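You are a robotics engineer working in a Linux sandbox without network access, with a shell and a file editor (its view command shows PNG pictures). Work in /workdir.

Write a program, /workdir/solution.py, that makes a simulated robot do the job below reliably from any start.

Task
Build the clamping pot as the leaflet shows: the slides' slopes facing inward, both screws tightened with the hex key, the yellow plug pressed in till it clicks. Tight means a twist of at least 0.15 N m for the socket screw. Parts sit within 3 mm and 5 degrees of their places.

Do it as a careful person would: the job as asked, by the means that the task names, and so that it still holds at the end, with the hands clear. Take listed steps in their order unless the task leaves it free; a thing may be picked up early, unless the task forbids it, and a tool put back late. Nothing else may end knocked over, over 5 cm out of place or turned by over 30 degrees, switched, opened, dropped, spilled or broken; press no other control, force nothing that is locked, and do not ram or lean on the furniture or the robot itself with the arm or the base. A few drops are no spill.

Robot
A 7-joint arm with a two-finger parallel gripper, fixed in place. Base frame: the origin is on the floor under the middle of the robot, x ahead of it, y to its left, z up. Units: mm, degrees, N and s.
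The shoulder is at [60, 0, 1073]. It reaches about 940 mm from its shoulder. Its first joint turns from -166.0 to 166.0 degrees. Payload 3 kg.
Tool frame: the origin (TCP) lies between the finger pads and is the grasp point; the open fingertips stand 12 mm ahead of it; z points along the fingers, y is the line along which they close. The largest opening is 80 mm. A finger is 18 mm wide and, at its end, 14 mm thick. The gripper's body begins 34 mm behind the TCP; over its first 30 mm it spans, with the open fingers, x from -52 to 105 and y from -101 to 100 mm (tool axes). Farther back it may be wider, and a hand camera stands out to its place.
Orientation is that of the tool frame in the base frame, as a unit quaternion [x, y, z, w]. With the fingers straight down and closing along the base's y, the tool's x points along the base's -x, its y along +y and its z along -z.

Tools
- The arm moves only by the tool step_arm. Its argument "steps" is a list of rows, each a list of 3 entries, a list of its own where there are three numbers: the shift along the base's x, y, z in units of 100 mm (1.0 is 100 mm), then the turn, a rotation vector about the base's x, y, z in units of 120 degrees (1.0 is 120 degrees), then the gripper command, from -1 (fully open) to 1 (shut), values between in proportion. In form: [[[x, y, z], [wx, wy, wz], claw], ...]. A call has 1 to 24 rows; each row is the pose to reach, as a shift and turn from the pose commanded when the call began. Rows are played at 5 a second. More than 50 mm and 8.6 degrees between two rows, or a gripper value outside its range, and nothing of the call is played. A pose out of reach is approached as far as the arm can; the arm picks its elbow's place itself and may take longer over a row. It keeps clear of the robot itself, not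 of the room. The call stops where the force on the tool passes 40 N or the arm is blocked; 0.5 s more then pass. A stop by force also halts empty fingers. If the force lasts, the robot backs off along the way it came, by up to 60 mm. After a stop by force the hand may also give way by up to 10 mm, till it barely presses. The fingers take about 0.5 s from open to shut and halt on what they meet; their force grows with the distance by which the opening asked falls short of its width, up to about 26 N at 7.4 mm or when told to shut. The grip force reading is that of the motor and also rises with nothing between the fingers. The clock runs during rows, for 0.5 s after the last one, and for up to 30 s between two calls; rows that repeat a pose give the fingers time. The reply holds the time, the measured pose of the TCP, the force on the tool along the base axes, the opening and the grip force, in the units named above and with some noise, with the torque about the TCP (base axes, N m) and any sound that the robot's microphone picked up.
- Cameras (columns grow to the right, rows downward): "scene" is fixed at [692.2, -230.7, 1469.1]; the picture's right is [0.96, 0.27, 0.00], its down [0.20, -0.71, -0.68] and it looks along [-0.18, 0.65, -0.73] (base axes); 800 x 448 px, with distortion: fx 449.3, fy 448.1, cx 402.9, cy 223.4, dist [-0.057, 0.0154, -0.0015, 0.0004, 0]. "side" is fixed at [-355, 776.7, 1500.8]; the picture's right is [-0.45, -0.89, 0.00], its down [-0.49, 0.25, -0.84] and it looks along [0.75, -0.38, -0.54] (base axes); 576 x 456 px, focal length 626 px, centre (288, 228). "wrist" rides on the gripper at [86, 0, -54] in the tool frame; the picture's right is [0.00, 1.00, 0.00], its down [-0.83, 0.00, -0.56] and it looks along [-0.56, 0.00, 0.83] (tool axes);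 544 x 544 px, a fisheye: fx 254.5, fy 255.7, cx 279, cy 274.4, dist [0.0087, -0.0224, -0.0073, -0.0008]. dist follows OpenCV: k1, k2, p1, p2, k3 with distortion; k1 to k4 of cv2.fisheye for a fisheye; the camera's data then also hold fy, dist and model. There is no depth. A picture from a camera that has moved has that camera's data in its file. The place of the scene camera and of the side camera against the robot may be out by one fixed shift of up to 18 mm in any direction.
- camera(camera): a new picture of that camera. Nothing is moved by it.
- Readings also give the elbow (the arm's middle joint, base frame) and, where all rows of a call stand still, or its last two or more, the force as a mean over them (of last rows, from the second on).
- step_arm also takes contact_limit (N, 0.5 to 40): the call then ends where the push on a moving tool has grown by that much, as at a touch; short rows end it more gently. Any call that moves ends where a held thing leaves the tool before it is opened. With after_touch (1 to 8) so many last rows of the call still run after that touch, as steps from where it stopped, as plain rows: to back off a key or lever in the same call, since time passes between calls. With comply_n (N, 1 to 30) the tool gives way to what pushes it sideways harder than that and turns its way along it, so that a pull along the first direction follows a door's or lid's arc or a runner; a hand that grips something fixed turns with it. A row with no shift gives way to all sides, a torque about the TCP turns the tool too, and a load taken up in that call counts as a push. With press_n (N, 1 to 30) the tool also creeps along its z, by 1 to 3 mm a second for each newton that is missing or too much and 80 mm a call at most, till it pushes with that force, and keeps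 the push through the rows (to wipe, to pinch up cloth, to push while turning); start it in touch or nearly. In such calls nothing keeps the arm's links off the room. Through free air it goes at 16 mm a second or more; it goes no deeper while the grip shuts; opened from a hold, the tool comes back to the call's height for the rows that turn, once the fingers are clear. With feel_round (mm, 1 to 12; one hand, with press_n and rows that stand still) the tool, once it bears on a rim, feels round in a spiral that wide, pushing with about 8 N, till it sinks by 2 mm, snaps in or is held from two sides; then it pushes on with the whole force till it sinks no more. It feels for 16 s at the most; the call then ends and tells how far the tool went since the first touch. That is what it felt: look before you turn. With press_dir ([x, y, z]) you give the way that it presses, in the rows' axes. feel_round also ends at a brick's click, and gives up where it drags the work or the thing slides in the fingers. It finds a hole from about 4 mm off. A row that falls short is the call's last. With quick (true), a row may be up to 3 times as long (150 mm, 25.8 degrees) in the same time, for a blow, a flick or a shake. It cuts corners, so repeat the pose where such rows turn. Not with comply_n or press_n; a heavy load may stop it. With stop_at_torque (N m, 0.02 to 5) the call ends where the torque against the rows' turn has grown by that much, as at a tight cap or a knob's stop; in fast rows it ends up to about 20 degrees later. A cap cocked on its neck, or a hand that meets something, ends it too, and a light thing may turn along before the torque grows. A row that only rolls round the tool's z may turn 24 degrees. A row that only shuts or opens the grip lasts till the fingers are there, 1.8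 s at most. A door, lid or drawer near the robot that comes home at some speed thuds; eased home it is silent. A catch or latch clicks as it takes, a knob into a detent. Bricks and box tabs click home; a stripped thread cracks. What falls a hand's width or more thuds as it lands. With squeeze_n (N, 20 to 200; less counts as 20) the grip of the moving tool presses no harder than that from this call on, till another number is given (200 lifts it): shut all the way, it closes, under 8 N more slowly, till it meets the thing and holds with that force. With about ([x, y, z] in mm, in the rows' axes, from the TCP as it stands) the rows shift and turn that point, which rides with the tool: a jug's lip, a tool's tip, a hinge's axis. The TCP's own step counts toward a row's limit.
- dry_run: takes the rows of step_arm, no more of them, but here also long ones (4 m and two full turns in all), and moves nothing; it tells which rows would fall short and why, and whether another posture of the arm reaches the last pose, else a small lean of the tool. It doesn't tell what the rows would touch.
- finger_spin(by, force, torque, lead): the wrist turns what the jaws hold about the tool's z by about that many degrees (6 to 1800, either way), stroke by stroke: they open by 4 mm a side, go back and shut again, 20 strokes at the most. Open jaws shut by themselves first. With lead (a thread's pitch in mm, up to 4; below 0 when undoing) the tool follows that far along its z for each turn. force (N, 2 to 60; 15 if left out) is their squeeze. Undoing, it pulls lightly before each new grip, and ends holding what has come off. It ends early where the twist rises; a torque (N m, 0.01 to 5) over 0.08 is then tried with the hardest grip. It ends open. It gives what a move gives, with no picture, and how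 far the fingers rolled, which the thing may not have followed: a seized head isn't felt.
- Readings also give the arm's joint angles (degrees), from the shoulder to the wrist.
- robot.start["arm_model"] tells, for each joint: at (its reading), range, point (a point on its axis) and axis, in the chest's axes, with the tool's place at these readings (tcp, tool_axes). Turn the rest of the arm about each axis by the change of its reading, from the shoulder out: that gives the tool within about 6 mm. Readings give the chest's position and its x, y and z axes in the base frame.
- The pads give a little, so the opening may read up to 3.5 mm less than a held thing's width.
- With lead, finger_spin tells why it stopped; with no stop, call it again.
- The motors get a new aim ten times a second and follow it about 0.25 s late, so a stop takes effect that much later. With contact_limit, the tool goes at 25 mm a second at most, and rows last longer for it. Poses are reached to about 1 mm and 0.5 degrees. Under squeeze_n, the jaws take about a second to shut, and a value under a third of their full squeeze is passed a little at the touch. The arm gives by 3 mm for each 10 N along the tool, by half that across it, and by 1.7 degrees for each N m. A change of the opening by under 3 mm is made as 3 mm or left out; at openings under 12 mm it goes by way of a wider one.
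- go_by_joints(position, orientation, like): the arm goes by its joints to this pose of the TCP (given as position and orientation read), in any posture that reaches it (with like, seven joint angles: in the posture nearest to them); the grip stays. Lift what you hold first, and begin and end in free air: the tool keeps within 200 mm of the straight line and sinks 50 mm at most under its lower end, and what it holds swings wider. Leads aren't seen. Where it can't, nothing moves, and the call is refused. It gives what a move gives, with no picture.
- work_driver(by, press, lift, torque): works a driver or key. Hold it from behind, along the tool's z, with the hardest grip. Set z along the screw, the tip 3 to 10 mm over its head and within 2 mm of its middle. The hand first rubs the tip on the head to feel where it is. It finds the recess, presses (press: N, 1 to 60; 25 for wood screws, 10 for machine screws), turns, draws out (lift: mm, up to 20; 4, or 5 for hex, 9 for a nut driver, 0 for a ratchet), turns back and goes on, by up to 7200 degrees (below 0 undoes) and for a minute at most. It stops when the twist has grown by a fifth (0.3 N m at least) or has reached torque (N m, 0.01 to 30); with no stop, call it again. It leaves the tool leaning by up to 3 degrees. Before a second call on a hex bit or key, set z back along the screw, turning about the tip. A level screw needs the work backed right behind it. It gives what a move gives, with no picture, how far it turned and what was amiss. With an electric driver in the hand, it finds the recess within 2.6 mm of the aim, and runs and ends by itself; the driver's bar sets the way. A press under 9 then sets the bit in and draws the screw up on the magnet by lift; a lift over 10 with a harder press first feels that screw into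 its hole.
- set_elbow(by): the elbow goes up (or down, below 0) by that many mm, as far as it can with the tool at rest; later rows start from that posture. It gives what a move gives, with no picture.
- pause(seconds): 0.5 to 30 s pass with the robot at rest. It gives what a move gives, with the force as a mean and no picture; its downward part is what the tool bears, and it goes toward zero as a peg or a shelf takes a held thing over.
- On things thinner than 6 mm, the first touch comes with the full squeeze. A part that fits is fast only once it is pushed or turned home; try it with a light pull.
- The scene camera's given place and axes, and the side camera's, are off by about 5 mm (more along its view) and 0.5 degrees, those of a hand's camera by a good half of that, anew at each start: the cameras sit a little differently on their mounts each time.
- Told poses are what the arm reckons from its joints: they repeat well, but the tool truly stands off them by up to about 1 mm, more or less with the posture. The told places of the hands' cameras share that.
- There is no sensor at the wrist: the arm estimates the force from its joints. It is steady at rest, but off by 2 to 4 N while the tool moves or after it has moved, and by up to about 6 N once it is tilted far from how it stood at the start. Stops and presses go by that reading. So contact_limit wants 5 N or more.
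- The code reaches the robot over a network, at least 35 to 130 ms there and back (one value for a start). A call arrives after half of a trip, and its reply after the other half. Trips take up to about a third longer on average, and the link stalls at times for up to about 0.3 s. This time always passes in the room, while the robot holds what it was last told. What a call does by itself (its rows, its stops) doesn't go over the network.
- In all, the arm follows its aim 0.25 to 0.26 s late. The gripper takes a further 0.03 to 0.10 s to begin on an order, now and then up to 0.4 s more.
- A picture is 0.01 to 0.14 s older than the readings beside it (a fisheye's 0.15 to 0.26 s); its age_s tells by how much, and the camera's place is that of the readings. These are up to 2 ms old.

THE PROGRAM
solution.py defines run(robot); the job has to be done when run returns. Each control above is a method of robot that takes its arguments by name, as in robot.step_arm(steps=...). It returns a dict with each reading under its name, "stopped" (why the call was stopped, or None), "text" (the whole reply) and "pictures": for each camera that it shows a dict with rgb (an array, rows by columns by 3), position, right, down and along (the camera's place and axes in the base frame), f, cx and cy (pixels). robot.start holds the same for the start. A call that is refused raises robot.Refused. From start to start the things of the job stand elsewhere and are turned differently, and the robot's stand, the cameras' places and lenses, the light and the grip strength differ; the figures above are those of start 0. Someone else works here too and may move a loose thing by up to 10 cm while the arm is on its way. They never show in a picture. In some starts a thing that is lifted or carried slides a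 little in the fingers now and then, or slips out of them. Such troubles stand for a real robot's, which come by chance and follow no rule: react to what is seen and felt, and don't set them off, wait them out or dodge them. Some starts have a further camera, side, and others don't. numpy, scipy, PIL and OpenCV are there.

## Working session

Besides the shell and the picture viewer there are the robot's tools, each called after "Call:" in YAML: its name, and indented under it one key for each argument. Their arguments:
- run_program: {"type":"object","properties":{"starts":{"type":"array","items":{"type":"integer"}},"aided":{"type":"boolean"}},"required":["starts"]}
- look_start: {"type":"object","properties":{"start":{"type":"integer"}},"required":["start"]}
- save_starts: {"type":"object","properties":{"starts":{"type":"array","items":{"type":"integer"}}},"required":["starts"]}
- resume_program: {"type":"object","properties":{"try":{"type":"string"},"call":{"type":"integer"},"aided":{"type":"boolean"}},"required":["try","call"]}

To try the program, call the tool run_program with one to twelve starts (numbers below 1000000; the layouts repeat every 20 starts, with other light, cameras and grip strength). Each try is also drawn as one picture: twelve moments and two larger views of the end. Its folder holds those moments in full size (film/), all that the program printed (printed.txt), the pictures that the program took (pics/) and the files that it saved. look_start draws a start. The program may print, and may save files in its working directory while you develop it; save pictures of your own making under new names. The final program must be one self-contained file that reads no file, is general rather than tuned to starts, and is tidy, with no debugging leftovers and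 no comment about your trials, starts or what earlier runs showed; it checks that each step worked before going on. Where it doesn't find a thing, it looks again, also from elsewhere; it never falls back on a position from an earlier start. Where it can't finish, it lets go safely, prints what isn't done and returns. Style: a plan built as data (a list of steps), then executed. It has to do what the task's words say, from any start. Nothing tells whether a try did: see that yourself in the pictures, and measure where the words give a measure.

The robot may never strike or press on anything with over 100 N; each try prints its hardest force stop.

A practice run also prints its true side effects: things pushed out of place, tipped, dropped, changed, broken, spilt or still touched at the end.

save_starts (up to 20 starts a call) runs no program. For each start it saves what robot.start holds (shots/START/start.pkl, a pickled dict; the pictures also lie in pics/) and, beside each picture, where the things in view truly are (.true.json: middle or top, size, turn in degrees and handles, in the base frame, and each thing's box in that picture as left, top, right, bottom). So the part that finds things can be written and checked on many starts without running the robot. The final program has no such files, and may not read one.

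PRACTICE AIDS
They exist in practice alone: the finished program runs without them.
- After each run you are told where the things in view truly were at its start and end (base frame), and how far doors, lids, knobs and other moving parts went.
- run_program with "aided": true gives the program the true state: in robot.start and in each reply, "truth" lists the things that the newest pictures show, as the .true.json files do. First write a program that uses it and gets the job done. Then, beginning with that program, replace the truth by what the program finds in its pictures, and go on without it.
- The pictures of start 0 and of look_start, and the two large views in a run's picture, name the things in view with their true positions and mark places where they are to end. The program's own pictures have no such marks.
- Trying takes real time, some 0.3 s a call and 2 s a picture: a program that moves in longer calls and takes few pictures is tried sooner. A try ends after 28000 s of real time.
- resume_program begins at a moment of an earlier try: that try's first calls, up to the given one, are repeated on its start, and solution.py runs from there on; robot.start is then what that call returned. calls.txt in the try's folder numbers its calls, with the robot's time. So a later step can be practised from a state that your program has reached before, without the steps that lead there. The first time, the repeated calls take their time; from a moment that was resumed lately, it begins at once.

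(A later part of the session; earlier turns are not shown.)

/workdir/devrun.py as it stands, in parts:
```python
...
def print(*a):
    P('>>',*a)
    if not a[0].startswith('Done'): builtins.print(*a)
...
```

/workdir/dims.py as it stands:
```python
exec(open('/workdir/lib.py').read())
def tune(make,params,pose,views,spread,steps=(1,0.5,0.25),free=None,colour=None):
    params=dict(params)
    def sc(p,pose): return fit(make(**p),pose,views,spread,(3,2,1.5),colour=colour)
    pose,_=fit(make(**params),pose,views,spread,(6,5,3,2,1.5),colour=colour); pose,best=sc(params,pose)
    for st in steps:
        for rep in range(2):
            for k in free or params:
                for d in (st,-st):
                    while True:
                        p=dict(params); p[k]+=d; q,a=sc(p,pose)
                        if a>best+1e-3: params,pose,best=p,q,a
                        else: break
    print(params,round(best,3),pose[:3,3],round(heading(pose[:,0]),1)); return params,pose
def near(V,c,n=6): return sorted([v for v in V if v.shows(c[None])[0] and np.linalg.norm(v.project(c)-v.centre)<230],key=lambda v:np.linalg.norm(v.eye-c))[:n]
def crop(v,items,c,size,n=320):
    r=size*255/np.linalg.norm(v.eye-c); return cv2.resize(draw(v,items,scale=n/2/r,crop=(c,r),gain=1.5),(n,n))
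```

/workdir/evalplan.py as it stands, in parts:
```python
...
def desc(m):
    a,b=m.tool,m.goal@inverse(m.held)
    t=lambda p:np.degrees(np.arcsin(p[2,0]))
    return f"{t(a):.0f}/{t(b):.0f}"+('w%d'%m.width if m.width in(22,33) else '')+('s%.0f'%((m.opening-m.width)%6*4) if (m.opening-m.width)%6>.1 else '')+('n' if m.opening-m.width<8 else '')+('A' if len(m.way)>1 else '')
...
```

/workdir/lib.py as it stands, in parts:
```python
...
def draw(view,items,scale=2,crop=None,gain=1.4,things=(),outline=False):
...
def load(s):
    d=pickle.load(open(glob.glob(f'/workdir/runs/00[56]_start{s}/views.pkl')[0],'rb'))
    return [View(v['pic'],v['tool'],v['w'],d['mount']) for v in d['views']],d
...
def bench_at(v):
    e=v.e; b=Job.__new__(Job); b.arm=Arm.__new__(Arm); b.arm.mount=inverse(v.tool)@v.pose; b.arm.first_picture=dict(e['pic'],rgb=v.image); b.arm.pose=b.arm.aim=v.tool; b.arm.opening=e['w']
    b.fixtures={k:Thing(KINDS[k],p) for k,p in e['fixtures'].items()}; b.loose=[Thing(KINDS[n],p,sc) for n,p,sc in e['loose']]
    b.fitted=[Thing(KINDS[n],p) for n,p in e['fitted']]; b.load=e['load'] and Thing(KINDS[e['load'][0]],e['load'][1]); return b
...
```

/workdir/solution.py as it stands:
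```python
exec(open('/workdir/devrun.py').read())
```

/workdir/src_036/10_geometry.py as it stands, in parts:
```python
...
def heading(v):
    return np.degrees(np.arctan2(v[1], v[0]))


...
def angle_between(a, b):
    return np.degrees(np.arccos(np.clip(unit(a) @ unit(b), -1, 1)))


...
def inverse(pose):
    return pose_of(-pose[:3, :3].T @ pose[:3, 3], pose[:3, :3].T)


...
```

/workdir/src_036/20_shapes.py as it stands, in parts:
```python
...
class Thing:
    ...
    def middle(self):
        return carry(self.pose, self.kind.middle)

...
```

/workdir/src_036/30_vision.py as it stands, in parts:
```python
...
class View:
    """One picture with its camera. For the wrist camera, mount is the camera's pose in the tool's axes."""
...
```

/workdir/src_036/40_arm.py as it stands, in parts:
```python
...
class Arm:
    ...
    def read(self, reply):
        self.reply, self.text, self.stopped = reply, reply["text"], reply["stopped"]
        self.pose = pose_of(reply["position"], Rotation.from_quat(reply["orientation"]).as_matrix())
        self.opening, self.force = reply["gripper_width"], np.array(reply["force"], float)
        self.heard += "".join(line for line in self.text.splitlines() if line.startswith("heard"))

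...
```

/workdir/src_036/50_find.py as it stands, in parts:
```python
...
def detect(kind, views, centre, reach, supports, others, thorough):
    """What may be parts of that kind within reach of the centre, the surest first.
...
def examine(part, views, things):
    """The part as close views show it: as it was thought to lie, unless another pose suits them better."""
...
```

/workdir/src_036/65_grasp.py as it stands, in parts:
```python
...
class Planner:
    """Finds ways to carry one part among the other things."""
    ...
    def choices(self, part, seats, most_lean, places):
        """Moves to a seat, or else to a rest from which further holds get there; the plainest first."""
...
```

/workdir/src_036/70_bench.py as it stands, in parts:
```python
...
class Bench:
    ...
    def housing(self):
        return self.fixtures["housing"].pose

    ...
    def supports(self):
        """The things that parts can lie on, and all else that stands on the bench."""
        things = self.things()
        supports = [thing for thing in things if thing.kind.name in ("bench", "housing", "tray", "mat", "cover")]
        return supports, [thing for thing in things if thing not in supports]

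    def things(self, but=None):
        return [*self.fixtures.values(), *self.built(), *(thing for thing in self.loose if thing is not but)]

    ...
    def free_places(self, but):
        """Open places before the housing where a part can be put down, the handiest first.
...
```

```bash
cd /workdir; cat > /tmp/a.py <<'E'
exec(open('/workdir/evalplan.py').read().split("if __name__")[0])
V=log('037_start178'); v0=V[138]; m0=inverse(v0.tool)@v0.told; mount=inverse(v0.tool)@v0.pose
b=bench_at(V[139]); k=KINDS['screw']; print([(t.kind.name,t.middle.round()) for t in b.loose],len(b.fitted))
files=sorted(glob.glob('runs/036_start178/pics/*_wrist.json'),key=lambda f:int(f.split('/')[-1].split('_')[0]))
def view(f):
    p=json.load(open(f)); p['rgb']=cv2.imread(f[:-4]+'png')[...,::-1].copy(); t=View(p).told@inverse(m0); return View(p,t,80,mount)
c=np.array([651,399,745.]); c2=np.array([803,284,745.])
rows=[]
for i,f in enumerate(files):
    p=json.load(open(f)); e=np.array(p['position']); a=np.array(p['along'])
    for n,q in (('gap',c),('far',c2)):
        d=np.linalg.norm(q-e); ang=angle_between(q-e,a)
        if i>115 and d<215 and ang<22: rows.append((i,f.split('/')[-1][:4],n,int(d),int(ang)))
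print(rows)
pickle.dump(files,open('/tmp/files.pkl','wb'))
E
python3 /tmp/a.py
```

```text
[('key', array([673., 229., 837.])), ('plug', array([572., 183., 749.]))] 13
[(124, '568_', 'far', 126, 1), (125, '571_', 'far', 126, 1), (126, '574_', 'far', 128, 0), (127, '581_', 'far', 133, 5), (140, '656_', 'gap', 127, 0), (141, '660_', 'gap', 127, 0), (142, '663_', 'gap', 126, 1), (143, '668_', 'gap', 128, 2), (144, '673_', 'gap', 126, 1), (145, '676_', 'gap', 127, 1), (146, '679_', 'gap', 128, 0), (152, '700_', 'gap', 204, 15), (154, '706_', 'far', 165, 12), (155, '709_', 'gap', 197, 12), (163, '734_', 'gap', 208, 16), (165, '740_', 'gap', 213, 18), (169, '755_', 'gap', 128, 0), (170, '759_', 'gap', 127, 1), (171, '762_', 'gap', 125, 1), (172, '765_', 'gap', 126, 1), (173, '768_', 'gap', 127, 1), (174, '771_', 'gap', 128, 0), (182, '799_', 'gap', 208, 16), (189, '820_', 'far', 165, 12), (190, '823_', 'far', 167, 12), (200, '855_', 'gap', 128, 0), (201, '858_', 'gap', 128, 1), (202, '861_', 'gap', 126, 1), (220, '920_', 'gap', 179, 13), (221, '924_', 'far', 166, 12), (230, '953_', 'gap', 139, 3), (231, '956_', 'gap', 140, 1), (232, '960_', 'gap', 134, 5), (235, '970_', 'gap', 128, 0), (236, '973_', 'gap', 127, 1), (237, '976_', 'gap', 126, 1), (238, '979_', 'gap', 127, 1), (239, '982_', 'gap', 128, 1), (240, '985_', 'gap', 128, 0), (264, '1059', 'gap', 214, 18), (266, '1067', 'gap', 187, 17), (271, '1083', 'gap', 128, 1), (272, '1086', 'gap', 128, 0), (273, '1090', 'gap', 127, 1), (274, '1093', 'gap', 127, 1), (275, '1096', 'gap', 128, 0), (276, '1099', 'gap', 128, 0), (277, '1106', 'gap', 131, 3)]
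```

```bash
cd /workdir; cat > /tmp/a2.py <<'E'
exec(open('/tmp/a.py').read().split("rows=[]")[0])
ims=[]
for g in ((140,141,142),(144,145,146),(169,170,171),(172,173,174),(200,201,202),(235,236,237),(238,239,240),(271,272,273),(274,275,276)):
    vs=[view(files[i]) for i in g]; things=b.things()
    found=detect(k,vs,c,25+k.radius,*b.supports(),True)
    if not found: print(g,'none'); continue
    t=examine(found[0],vs,things); t0=time.time()
    ms=list(itertools.islice(Planner(things).choices(t,[b.housing@s for s in SEATS['screw'][:1]],55,b.free_places(None)[:2]),2))
    print(g,(t.middle-c).round(1),'%.2f'%t.score,'yaw %.0f lean %.0f'%(heading(t.pose[:,2]),angle_between(t.pose[:3,2],Z)),[desc(m)+' c%.1f'%m.cost for m in ms],'%.0fs'%(time.time()-t0))
    if len(ims)<3: ims.append(np.hstack([cv2.resize(draw(v,[(k.shape,t.pose)] if j else [],scale=3,crop=(c,60),gain=1.8,things=things),(260,260)) for v in vs for j in (0,1)]))
cv2.imwrite('/tmp/b.png',np.vstack(ims))
E
python3 /tmp/a2.py
```

```text
[('key', array([673., 229., 837.])), ('plug', array([572., 183., 749.]))] 13
(140, 141, 142) [-1.2  1.7  0.3] 0.15 yaw -143 lean 82 ['-5/-5w33s11 c3.2', '-5/-5w33s11 c3.3'] 24s
(144, 145, 146) [-1.   1.7  0.2] 0.16 yaw -142 lean 83 ['-5/-5w33s11 c3.2', '-5/-5w33s11 c3.2'] 22s
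(169, 170, 171) [-1.1  1.9  0.6] 0.14 yaw -143 lean 82 ['-5/-5w33s11 c3.3', '-5/-5w33s11 c3.3'] 23s
(172, 173, 174) [-11.3 -13.8   0.7] 0.14 yaw 84 lean 82 ['-8/0s2 c5.6', '-8/0s2 c5.6'] 23s
(200, 201, 202) none
(235, 236, 237) none
(238, 239, 240) none
(271, 272, 273) [-10.8 -14.1   0.5] 0.13 yaw 86 lean 82 ['-8/0s2 c5.4', '-8/0s2 c5.4'] 22s
(274, 275, 276) [-0.5  0.9  0.4] 0.13 yaw -144 lean 83 ['-4/-5w33s11 c3.7', '-4/-5w33s11 c3.7'] 22s
```

View /tmp/b.png

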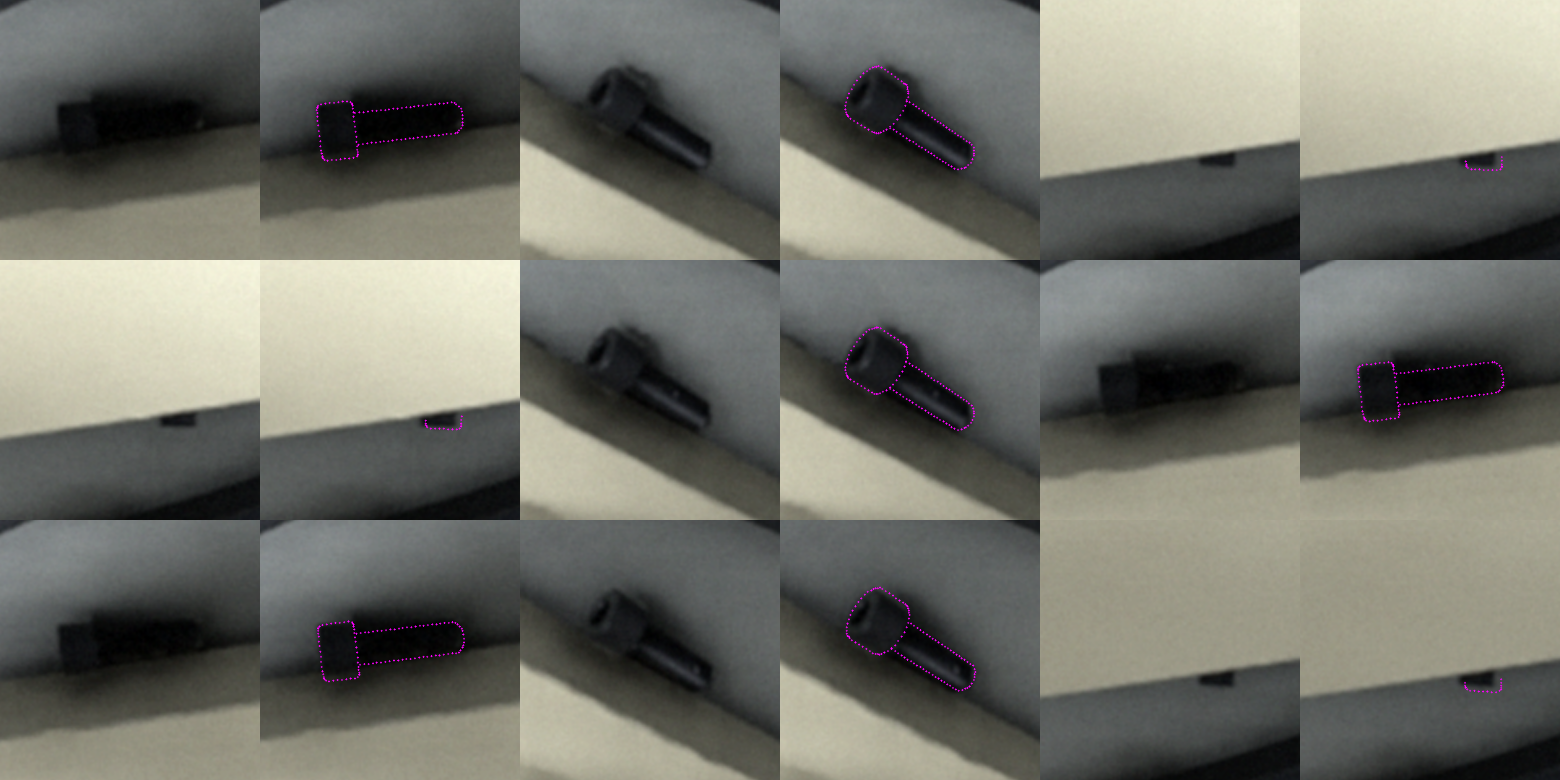

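```bash
cd /workdir && cat build.sh && diff -r src src_036 && echo same_src; sh build.sh; cmp solution.py good_036.py && echo identical; ls resume.json 2>&1; wc -l solution.py; python3 -m py_compile solution.py && echo compiles; grep -nE "open\(|pickle|json|np\.load|imread|imwrite|truth|savez|os\.|sys\." solution.py | head
```

```text
#!/bin/sh
cat /workdir/src/*.py > /workdir/solution.py
same_src
identical
ls: cannot access 'resume.json': No such file or directory
2202 solution.py
compiles
```

```bash
cd /workdir && grep -nE "#|\"\"\"" solution.py | grep -inE "start [0-9]|trial|earlier run|run [0-9]|debug|todo|tried|practice" | head; grep -n "print(" solution.py; sed -n 1,120p solution.py
```

```text
2193:                print(f"Done: {step.title}.")
2195:            print(f"Mishap: {mishap}.")
2198:            print(f"Stopped: {trouble}. Not done: {'; '.join(step.title for step in to_do)}.")
"""Builds the clamping pot: finds the kit, fits its parts in the leaflet's order and checks each one.

Lengths are in mm and angles in degrees. A pose is a 4 x 4 matrix in the robot's base frame.
"""
import collections
import contextlib
import functools
import itertools
from dataclasses import dataclass, replace
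from typing import Callable

import cv2
import numpy as np
from scipy import ndimage
from scipy.spatial import ConvexHull
from scipy.spatial.transform import Rotation

# ---------------------------------------------------------------- geometry

X, Y, Z = np.eye(3)


def unit(v):
    return v / (np.linalg.norm(v, axis=-1, keepdims=True) + 1e-12)


def wrap(angle, period=360.0):
    return (angle + period / 2) % period - period / 2


def heading(v):
    return np.degrees(np.arctan2(v[1], v[0]))


def level(angle):
    """The level unit vector with this heading."""
    return np.array([np.cos(np.radians(angle)), np.sin(np.radians(angle)), 0.0])


def angle_between(a, b):
    return np.degrees(np.arccos(np.clip(unit(a) @ unit(b), -1, 1)))


def turn(vector):
    """The rotation matrix of a rotation vector."""
    return cv2.Rodrigues(np.radians(np.asarray(vector, float)))[0]


def turn_of(matrix):
    return Rotation.from_matrix(matrix[:3, :3]).as_rotvec(degrees=True)


def swing(a, b):
    """The shortest rotation that takes direction a to direction b."""
    axis = np.cross(a, b)
    if np.linalg.norm(axis) < 1e-9:
        axis = np.cross(a, X if abs(unit(a)[0]) < 0.9 else Y)
    return turn(unit(axis) * angle_between(a, b))


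def pose_of(position=(0, 0, 0), rotation=None):
    pose = np.eye(4)
    pose[:3, 3] = position
    if rotation is not None:
        pose[:3, :3] = rotation
    return pose


def upright(position, yaw=0.0):
    return pose_of(position, turn(Z * yaw))


def inverse(pose):
    return pose_of(-pose[:3, :3].T @ pose[:3, 3], pose[:3, :3].T)


def carry(pose, points):
    return np.asarray(points, float) @ pose[:3, :3].T + pose[:3, 3]


def shifted(pose, shift):
    return pose_of(pose[:3, 3] + shift, pose[:3, :3])


def nudged(pose, change):
    """The pose after a shift (change[:3]) and a turn about its own origin (change[3:])."""
    return pose_of(pose[:3, 3] + change[:3], turn(change[3:]) @ pose[:3, :3])


def about(point, vector):
    """The pose that turns things about that point."""
    return pose_of(point, turn(vector)) @ pose_of(-point)


def change_between(start, end):
    return np.r_[end[:3, 3] - start[:3, 3], turn_of(end[:3, :3] @ start[:3, :3].T)]


def ring(radius, count, centre=(0, 0, 0)):
    angles = (np.arange(count) + 0.5) * 2 * np.pi / count
    return np.c_[np.cos(angles), np.sin(angles), 0 * angles] * radius + centre


def box(xs, ys, zs):
    return np.array(list(itertools.product(xs, ys, zs)), float)


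def drum(radius, low, high, chamfer=0.0):
    rims = {(radius - chamfer, low), (radius, low + chamfer), (radius, high - chamfer), (radius - chamfer, high)}
    return np.vstack([ring(r, 16 if radius < 10 else 32, Z * z) for r, z in sorted(rims)])


def along(a, b, step):
    count = max(1, int(round(np.linalg.norm(b - a) / step)))
    return a + (b - a) * ((np.arange(count) + 0.5) / count)[:, None]


class Solid:
    """A convex body."""
```

```bash
cd /workdir && grep -n "def \|^class " solution.py | sed -n 1,260p; grep -n "look_closely" solution.py
```

```text
23:def unit(v):
27:def wrap(angle, period=360.0):
31:def heading(v):
35:def level(angle):
40:def angle_between(a, b):
44:def turn(vector):
49:def turn_of(matrix):
53:def swing(a, b):
61:def pose_of(position=(0, 0, 0), rotation=None):
69:def upright(position, yaw=0.0):
73:def inverse(pose):
77:def carry(pose, points):
81:def shifted(pose, shift):
85:def nudged(pose, change):
90:def about(point, vector):
95:def change_between(start, end):
99:def ring(radius, count, centre=(0, 0, 0)):
104:def box(xs, ys, zs):
108:def drum(radius, low, high, chamfer=0.0):
113:def along(a, b, step):
118:class Solid:
121:    def __init__(self, corners):
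131:    def gaps(self, points):
135:    def hides(self, points, eye, margin):
148:    def tops(self, pose, points):
155:class Shape:
158:    def __init__(self, step=2.0):
164:    def corners(self):
167:    def body(self, corners):
171:    def outlined(self, corners):
178:    def line(self, a, b):
183:    def circle(self, radius, centre):
187:    def edge(self, points, tangents):
191:    def hides(self, pose, points, eye, margin):
196:    def edges_from(self, eye, outline_only=False):
211:class Room:
214:    def __init__(self, things):
219:    def clearance(self, shape, pose, sweep, enough):
253:def housing_shape():
266:def slab_shape(width, length, height):
275:def tray_shape():
282:def leaflet_shape():
291:def cover_shape():
301:def slide_shape():
310:def handle_shape():
317:def hand_shape(opening):
321:        def at(xs, ys, zs):
329:def bulk_shape():
336:def wrist_shape():
355:def patch(shape, xs, ys, zs):
361:def turns(step, flip_at=None):
368:class Pinch:
376:class Kind:
393:    def __post_init__(self):
400:    def resting(self, down, place=(0, 0, 0), yaw=0.0):
408:class Thing:
415:    def shape(self):
419:    def middle(self):
423:    def corners(self):
427:    def bottom(self):
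431:    def rest(self):
473:class View:
476:    def __init__(self, picture, tool=None, opening=80.0, mount=None):
488:    def eye(self):
491:    def lens(self, points):
506:    def project(self, points):
509:    def within(self, pixels, border=8):
516:    def shows(self, points, things=(), margin=1.0):
528:    def sample(self, image, points):
532:    def smooth(self):
536:    def mask(self, colour):
544:def ramp(value, low, high):
548:def against_ground(light):
553:def above_ground(light):
573:def hand(opening):
577:def sample(image, pixels):
585:def grid(centre, reach, step):
592:def peaks(score, least, spacing):
605:class Edges:
612:    def misses(self, view, in_camera):
617:    def slopes(self, view, in_camera, changed):
622:    def trust(self, misses, window):
626:def outline(view, shape, pose, things, outline_only):
636:def find_edges(view, shape, pose, window, things=(), colour=None):
666:def fit(shape, pose, views, spread, windows=(5, 3, 2, 1.5), things=(), colour=None):
692:def calibrate(views, sightings, mount):
702:    def in_camera(view, own):
729:def tool_turn(yaw, tilt=0.0, roll=0.0):
734:def lean_and_yaw(pose):
742:def strain(pose):
755:def between(start, end, step=45.0):
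765:class Arm:
768:    def __init__(self, robot):
776:    def read(self, reply):
782:    def rows(self, poses):
791:    def play(self, poses, **options):
806:    def lose_aim(self):
811:    def move(self, *poses, step=45.0, settle=1, dwell=0, **options):
820:    def creep(self, *poses):
824:    def reaches(self, *poses):
831:    def raise_elbow(self):
836:    def unwind(self):
847:    def grip(self, opening):
853:    def look(self):
856:    def view_from(self, tool):
860:    def pose_to_see(self, target, yaw, tilt, distance):
868:def disc(radius):
874:def spot(image, inner, outer):
880:def kit_guesses(views):
897:def ring_pairs(view, centre, reach):
909:def find_housing(view, centre, reach, yaw=None):
921:def votes(views, points, measure, things=(), near=np.inf, doubt=0.3):
939:def colour_at(colour):
943:def find_slab(kind, views, housing, known, favour):
965:def find_leaflet(views, housing):
980:def heights(things, points):
999:def pin_at(view, points):
1004:    def edge(pixels, outward):
1018:def streaks(shine, step, yaw):
1020:    def mean_at(ahead, aside):
1029:def pin_guesses(kind, views, points, free, step, things, square):
1040:def colour_guesses(kind, views, points, free, step, things, square):
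1050:def guesses(kind, views, centre, reach, supports, others):
1067:def fill(kind, poses, shifts, view, cells=40):
1091:def colour_steps(view, shape, colour, pose, things, reach):
1098:def contrast(paints, pose, views, things):
1104:def best_views(views, point, things, near):
1116:def settle(kind, pose, views, things, spread=FLAT):
1129:def best_of(things):
1133:def shortlist(kind, poses, shifts, views, things, few=2):
1149:def overlap(thing, other):
1155:def stands(part):
1159:def alike(thing, other, shift, angle):
1168:def shown(part, views, things):
1173:def detect(kind, views, centre, reach, supports, others, thorough):
1199:def attitudes(kind):
1209:def tumbles(part, views, things):
1211:    def at(middle, rotations):
1224:def examine(part, views, things):
1226:    def merit(thing):
1246:def hand_clearance(room, pose, sweep, opening, enough):
1256:def route(room, start, goal, opening, load, lowest):
1258:    def clear(pose, after):
1271:def view_poses(arm, room, targets, distance):
1278:def choose_views(earlier, candidates, spots, things, times, near, least):
1280:    def sight(view):
1285:    def take(index):
1320:def fingertips(opening):
1326:def hand_points(opening):
1335:class Hold:
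1344:def holds(kind):
1369:def suits(hold, pose, most_lean, most_roll=0.2):
1376:class Reach:
1386:class Move:
1398:class Planner:
1401:    def __init__(self, things):
1404:    def ground(self, points):
1413:    def reach(self, hold, pose, opening, extra=0.0, floor=0.0):
1426:    def takes(self, part, skews):
1441:    def way_out(self, part, tool, opening, straight=False):
1452:    def moves(self, kind, takes, goals, most_lean=MOST_LEAN):
1471:    def to_seats(self, part, seats, most_lean, skews):
1475:    def to_rests(self, part, places, rests, skews):
1485:    def leads_on(self, part, seats, most_lean, places):
1494:    def choices(self, part, seats, most_lean, places):
1509:def set_downs(kind, flat):
1511:    def tipped(tip):
1528:class Mishap(Exception):
1532:class Trouble(Exception):
1536:class Bench:
1539:    def __init__(self, robot):
1550:    def housing(self):
1554:    def floor(self):
1558:    def in_pot(self, kind):
1561:    def count(self, kind):
1564:    def built(self):
1567:    def supports(self):
1573:    def things(self, but=None):
1576:    def listed(self, kind):
1579:    def key_rooms(self):
1584:    def room(self, *others):
1588:    def free_places(self, but):
1593:        def ahead(points):
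1596:        def cost(place):
1605:    def travel(self, goal, exactly=True):
1606:        def path():
1619:    def look_from(self, poses):
1628:    def find_housing(self):
1643:    def calibrate(self, housing):
1663:    def favour(self, tray):
1670:    def find_fixtures(self):
1684:    def look_at(self, spots, targets, distance, earlier, times, least, subjects=()):
1691:    def scan(self, margin, distance, times):
1703:    def look_closely(self, part):
1714:    def confirm(self, part):
1728:    def credible(self, part):
1732:    def doubt(self, part):
1736:    def take_stock(self, names, thorough):
1753:    def note_key(self, key):
1757:    def survey(self):
1788:class Fitting:
1803:def outward(seat):
1807:class Job(Bench):
1810:    def __init__(self, robot):
1821:    def choose(self, kind, moves_of):
1823:        def urgency(part):
1843:    def close_on(self, part, move):
1844:        def fail(reason):
1873:    def take(self, part, move):
1878:    def holding(self):
1881:    def check_grip(self):
1885:    def lead_in(self, poses, slack, feel):
1902:    def let_go(self):
1912:    def put_back(self):
1924:    def recover(self):
1935:    def withdraw(self):
1945:    def see(self, name, view):
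1961:    def insert(self, fitting, seat):
1963:        def path(base):
1972:    def bring(self, fitting, seats):
1976:        def moves_of(part):
1995:    def fit_part(self, fitting):
2013:    def key_moves(self, key):
2024:    def fallen_keys(self):
2027:    def key_is_out(self):
2032:    def stand_key_up(self):
2036:    def see_key(self, view):
2038:        def match(swung):
2050:    def key_over(self, tip, yaw):
2054:    def check_key(self):
2063:    def set_key(self, hole):
2073:    def draw_key(self, rise):
2083:    def tighten(self):
2104:    def return_key(self):
2107:    def restore_key(self):
2118:    def press_plug(self):
2153:class Step:
2160:def fitting_step(title, fitting):
2182:def run(robot):
1703:    def look_closely(self, part):
1719:        kind, views = part.kind, self.look_closely(part)
2003:        views = self.look_closely(meant)
```

```bash
cd /workdir && cat /tmp/a.py; echo ------; cat /tmp/a2.py; echo -----
```

```text
exec(open('/workdir/evalplan.py').read().split("if __name__")[0])
V=log('037_start178'); v0=V[138]; m0=inverse(v0.tool)@v0.told; mount=inverse(v0.tool)@v0.pose
b=bench_at(V[139]); k=KINDS['screw']; print([(t.kind.name,t.middle.round()) for t in b.loose],len(b.fitted))
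files=sorted(glob.glob('runs/036_start178/pics/*_wrist.json'),key=lambda f:int(f.split('/')[-1].split('_')[0]))
def view(f):
    p=json.load(open(f)); p['rgb']=cv2.imread(f[:-4]+'png')[...,::-1].copy(); t=View(p).told@inverse(m0); return View(p,t,80,mount)
c=np.array([651,399,745.]); c2=np.array([803,284,745.])
rows=[]
for i,f in enumerate(files):
    p=json.load(open(f)); e=np.array(p['position']); a=np.array(p['along'])
    for n,q in (('gap',c),('far',c2)):
        d=np.linalg.norm(q-e); ang=angle_between(q-e,a)
        if i>115 and d<215 and ang<22: rows.append((i,f.split('/')[-1][:4],n,int(d),int(ang)))
print(rows)
pickle.dump(files,open('/tmp/files.pkl','wb'))
------
exec(open('/tmp/a.py').read().split("rows=[]")[0])
ims=[]
for g in ((140,141,142),(144,145,146),(169,170,171),(172,173,174),(200,201,202),(235,236,237),(238,239,240),(271,272,273),(274,275,276)):
    vs=[view(files[i]) for i in g]; things=b.things()
    found=detect(k,vs,c,25+k.radius,*b.supports(),True)
    if not found: print(g,'none'); continue
    t=examine(found[0],vs,things); t0=time.time()
    ms=list(itertools.islice(Planner(things).choices(t,[b.housing@s for s in SEATS['screw'][:1]],55,b.free_places(None)[:2]),2))
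    print(g,(t.middle-c).round(1),'%.2f'%t.score,'yaw %.0f lean %.0f'%(heading(t.pose[:,2]),angle_between(t.pose[:3,2],Z)),[desc(m)+' c%.1f'%m.cost for m in ms],'%.0fs'%(time.time()-t0))
    if len(ims)<3: ims.append(np.hstack([cv2.resize(draw(v,[(k.shape,t.pose)] if j else [],scale=3,crop=(c,60),gain=1.8,things=things),(260,260)) for v in vs for j in (0,1)]))
cv2.imwrite('/tmp/b.png',np.vstack(ims))
-----
```

```bash
cd /workdir && sed -n 1095,1320p solution.py
```

```text
    return points, inside - outside


def contrast(paints, pose, views, things):
    """The share of the outlines of coloured shapes along which their colour ends."""
    steps = [colour_steps(view, *paint, pose, things, 2.5)[1] for view in views for paint in paints]
    return ramp(np.concatenate([[0], *steps]), 0.03, 0.3).mean()


def best_views(views, point, things, near):
    """The nearest views that show the point, from different directions."""
    chosen = []
    for view in sorted(views, key=lambda view: np.linalg.norm(view.eye - point)):
        if len(chosen) == 4 or np.linalg.norm(view.eye - point) >= near:
            break
        new_side = all(angle_between(view.eye - point, other.eye - point) > 10 for other in chosen)
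        if new_side and view.shows(point + ring(3, 4), things, -1).all():
            chosen.append(view)
    return chosen


def settle(kind, pose, views, things, spread=FLAT):
    """The part that is near that pose, with a score from 0 to 1 for how well it matches the views."""
    paints = [(kind.painted, kind.colour)] + ([(kind.shaft, "black")] if kind.shaft else [])
    if kind.colour:
        pose, agree = fit(kind.painted, pose, views, spread, (7, 4, 2.5), things, kind.colour)
    if kind.shaft and spread is LEANING:
        swung = [pose @ about(kind.middle, X * angle) for angle in np.arange(-21, 22, 1.5)]
        pose = max(swung, key=lambda pose: contrast(paints[1:], pose, views, ()))
    if kind.crisp:
        pose, agree = fit(kind.shape, pose, views, spread, (3.5, 2, 1.5), things)
    return Thing(kind, pose, agree * (contrast(paints, pose, views, things) if kind.colour else 1))


def best_of(things):
    return max(things, key=lambda thing: thing.score)


def shortlist(kind, poses, shifts, views, things, few=2):
    """Returns a score, the poses that suit the colours best, each with its best shift, and the views to go by."""
    near_top = carry(poses[0], kind.middle) + Z * 0.3 * np.ptp(kind.painted.corners @ poses[0][2, :3])
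    views = best_views(views, near_top, things, 250 + 6 * kind.radius)
    if len(views) < 2 or not kind.colour:
        return float(len(views) > 1), poses[:10], views
    scores = np.mean([fill(kind, poses, shifts, view) for view in views], axis=0)
    best, chosen = scores.max(), []
    for index in np.argsort(-scores.max(1)):
        if len(chosen) == min(10, few + len(poses) // 24) or scores[index].max() < best - 0.1 * few * abs(best):
            break
        if all(np.linalg.norm(change_between(poses[index], other)[3:]) > 1.6 * kind.grain for other in chosen):
            chosen.append(shifted(poses[index], shifts[scores[index].argmax()]))
    return best + (len(shifts) == 1), chosen, views


def overlap(thing, other):
    """Whether the two would fill the same space."""
    return any((solid.gaps(carry(inverse(a.pose), b.middle)) < 2).all()
               for a, b in ((thing, other), (other, thing)) for solid in a.shape.solids)


def stands(part):
    return part.pose[2, 2] > 0.95


def alike(thing, other, shift, angle):
    """Whether two parts of one kind lie in the same place and the same way, to within that shift and angle."""
    kind = thing.kind
    axes = [2] if len(kind.twins) > 2 else [0, 2]
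    turned = min(max(angle_between((thing.pose @ twin)[:3, axis], other.pose[:3, axis]) for axis in axes)
                 for twin in kind.twins)
    return np.linalg.norm(thing.middle - other.middle) < shift and turned < angle


def shown(part, views, things):
    """How much of the part's edges the things leave in sight."""
    return sum(len(outline(view, part.shape, part.pose, things, False)[0]) for view in views) + 1


def detect(kind, views, centre, reach, supports, others, thorough):
    """What may be parts of that kind within reach of the centre, the surest first.

    If thorough, it also tries poses that suit the colours less, as they do in a shadow, and poses that lean.
    """
    found, things = [], supports + others
    lists = [shortlist(kind, *guess, views, things, 8 if thorough else 2)
             for guess in guesses(kind, views, centre, reach, supports, others)]
    for promise, poses, seen_in in sorted(lists, key=lambda entry: -entry[0]):
        sure = [thing for thing in found if thing.score > SURE]
        if promise <= 0.2 or len(sure) >= kind.count:
            break
        if not any(overlap(Thing(kind, poses[0]), thing) for thing in sure):
            part = best_of(settle(kind, pose, seen_in, things) for pose in poses)
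            floats = part.bottom > heights(supports, grid(part.middle * (1, 1, 0), 3, 3)).max() + 3
            part.score *= 0.7 if floats else 1
            rival = examine(part, seen_in, things) if thorough and kind.colour else part
            found.append(rival if shown(rival, seen_in, things) > 0.65 * shown(rival, seen_in, ()) else part)
    parts = []
    for thing in sorted(found, key=lambda thing: -thing.score):
        if thing.score > 0.12 and not any(overlap(thing, other) for other in others + parts):
            parts.append(thing)
    return parts


@functools.lru_cache(maxsize=None)
def attitudes(kind):
    """Rotations that are spread evenly over the ways in which a part can lie or lean."""
    step = np.clip(kind.grain, 12, 20)
    count, spins = int(360 ** 2 / np.pi / step ** 2), np.arange(0, 360 / len(kind.twins) - 4, step)
    axes = [level(137.5 * i) * np.sqrt(1 - z * z) + Z * z for i, z in enumerate(np.linspace(-1, 1, count))]
    rotations = [swing(Z, axis) @ turn(Z * spin) for axis in axes for spin in spins]
    downs = np.array([twin[:3, :3] @ unit(down) for down, _ in kind.rests for twin in kind.twins])
    return [rotation for rotation in rotations if (downs @ -rotation[2]).max() > 0.7]


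def tumbles(part, views, things):
    """Poses near the part's place, at any height and slant, from which it is worth fitting its shape."""
    def at(middle, rotations):
        return [pose_of(middle - rotation @ kind.middle, rotation) for rotation in rotations]

    kind = part.kind
    if not kind.colour:
        tilts = [turn(unit(np.cross(part.pose[:3, 2], Z)) * tilt) @ part.pose[:3, :3] for tilt in (0, -20, 20)]
        return [pose for up in (0, 4, 8, 12) for pose in at(part.middle + up * Z, tilts)]
    rotations, near = attitudes(kind), np.array([-1, 0, 1]) * kind.radius / 10
    wide = box(*[np.linspace(-10, 10, 9)] * 2, np.linspace(-8, 20, 10)) * max(1, kind.radius / 30)
    rough = shortlist(kind, at(part.middle, rotations[::1 + len(rotations) // 120]), wide, views, things)[1][0]
    return shortlist(kind, at(carry(rough, kind.middle), rotations), box(near, near, near), views, things)[1]


def examine(part, views, things):
    """The part as close views show it: as it was thought to lie, unless another pose suits them better."""
    def merit(thing):
        sunk = thing.bottom < min(part.bottom, ground) - 2
        return 0 if sunk else thing.score * np.sqrt(min(1, shown(thing, views, things) / shown(part, views, things)))

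    kind, slabs = part.kind, [thing for thing in things if thing.kind.name in ("bench", "tray", "mat")]
    seldom_flat = kind.shaft and not stands(part)
    if part.score > 0.5 and not seldom_flat:
        return part
    ground = heights(slabs, grid(part.middle * (1, 1, 0), kind.radius, kind.radius / 2)).min()
    poses = [part.pose, *(tumbles(part, views, things) if part.score < 0.55 else ())]
    rival = max((settle(kind, pose, views, things, LEANING) for pose in poses), key=merit)
    rival = settle(kind, rival.pose, views, things, LEANING)
    return rival if seldom_flat or merit(rival) > part.score + 0.08 and not alike(rival, part, 2, 5) else part


# ---------------------------------------------------------------- planning moves and views

BULK_MARGIN = 4.0       # the hand's body is less well known than the fingers


def hand_clearance(room, pose, sweep, opening, enough):
    """The least gap, up to enough, that the hand leaves on its way from the pose by sweep."""
    enough = room.clearance(hand(opening), pose, sweep, enough)
    toward = pose[:3, :3].T @ (SHOULDER - pose[:3, 3])
    for shape, at in ((BULK, pose), (WRIST, pose @ upright((0, 0, 0), heading(toward)))):
        if enough > 0:
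            enough = room.clearance(shape, at, sweep, enough + BULK_MARGIN) - BULK_MARGIN
    return enough


def route(room, start, goal, opening, load, lowest):
    """Poses that lead up, across and down to the goal, as low as is safe. The load is a thing in the tool's axes."""
    def clear(pose, after):
        sweep = after[:3, 3] - pose[:3, 3]
        return hand_clearance(room, pose, sweep, opening, 14) >= 14 and (
            load is None or room.clearance(load.shape, pose @ load.pose, sweep, 14) >= 14)

    for height in max(lowest, min(start[2, 3], goal[2, 3])) + np.arange(0, 200, 15):
        corners = [shifted(pose, Z * max(0, height - pose[2, 3])) for pose in (start, goal)]
        path = corners[:1] + between(*corners)
        if all(map(clear, path, path[1:] + path[-1:])):
            break
    return [*corners, goal]


def view_poses(arm, room, targets, distance):
    """Free and reachable tool poses that have one of the targets in the middle of the picture."""
    poses = [arm.pose_to_see(target, heading(target - SHOULDER) + yaw, tilt, distance)
             for target in targets for yaw in range(-90, 181, 45) for tilt in (-15, 0, 20)]
    return [pose for pose in poses if strain(pose) < -8 and hand_clearance(room, pose, 150 * Z, 80, 15) >= 15]


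def choose_views(earlier, candidates, spots, things, times, near, least):
    """The few candidate views with which each spot is seen that many times, from near and from different sides."""
    def sight(view):
        rays = view.eye - spots
        shown = view.shows(spots, things, -1) * ramp(np.linalg.norm(rays, axis=1), 1.15 * near, near)
        return np.float32(shown), np.float32(unit(rays))

    def take(index):
        for k in np.flatnonzero(worth[index]):
            seen[k] += worth[index, k]
            worth[:, k] = np.minimum(worth[:, k], np.linalg.norm(rays[:, k] - rays[index, k], axis=1) / 0.6)

    if not candidates:
        return []
    worth, rays = map(np.array, zip(*map(sight, earlier + candidates)))
    seen, chosen = np.zeros(len(spots), np.float32), []
    for first in range(len(earlier)):
        take(first)
    while True:
        gains = (np.exp(-seen) * np.minimum(worth, np.maximum(times - seen, 0))).sum(1)
        if gains.max() < least:
            return chosen
        take(gains.argmax())
        chosen.append((earlier + candidates)[gains.argmax()])


# ---------------------------------------------------------------- planning how to take and put a part

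MOST_LEAN = 57.0
GAPS = ((12.0, 0.0), (6.0, 0.5))        # by how much the fingers open wider than the part, and the cost of that
SQUARE = [(0, 0)]                       # by how much the fingers come askew: about the vertical, and about the level
ROLLED = [(0, roll) for roll in (0, -7, 7, -14, 14)]
ASKEW = [(yaw, roll) for yaw in (0, -8, 8, -16, 16) for _, roll in ROLLED]
CROSSWISE = [(side * yaw, 0) for yaw in (24, 32, 40, 48) for side in (-1, 1)]
RELEASE = 6.0                           # by how much they open to let go
# The room that the fingers should have, sideways and upward, and the cost of having less.
MARGINS = ((1, 0.6, np.inf), (2, 0.6, 1.0), (2, 2.0, 0.25), (4, 0.6, 0.5), (7, 0.6, 0.2))
LOW_CORNERS = np.vstack([box((97,), (-16, 16), (-46,)), box((-52,), (-22, 22), (-49,)),
                         box((-21, 21), (-102, 102), (-34,))])


@functools.lru_cache(maxsize=None)
def fingertips(opening):
```

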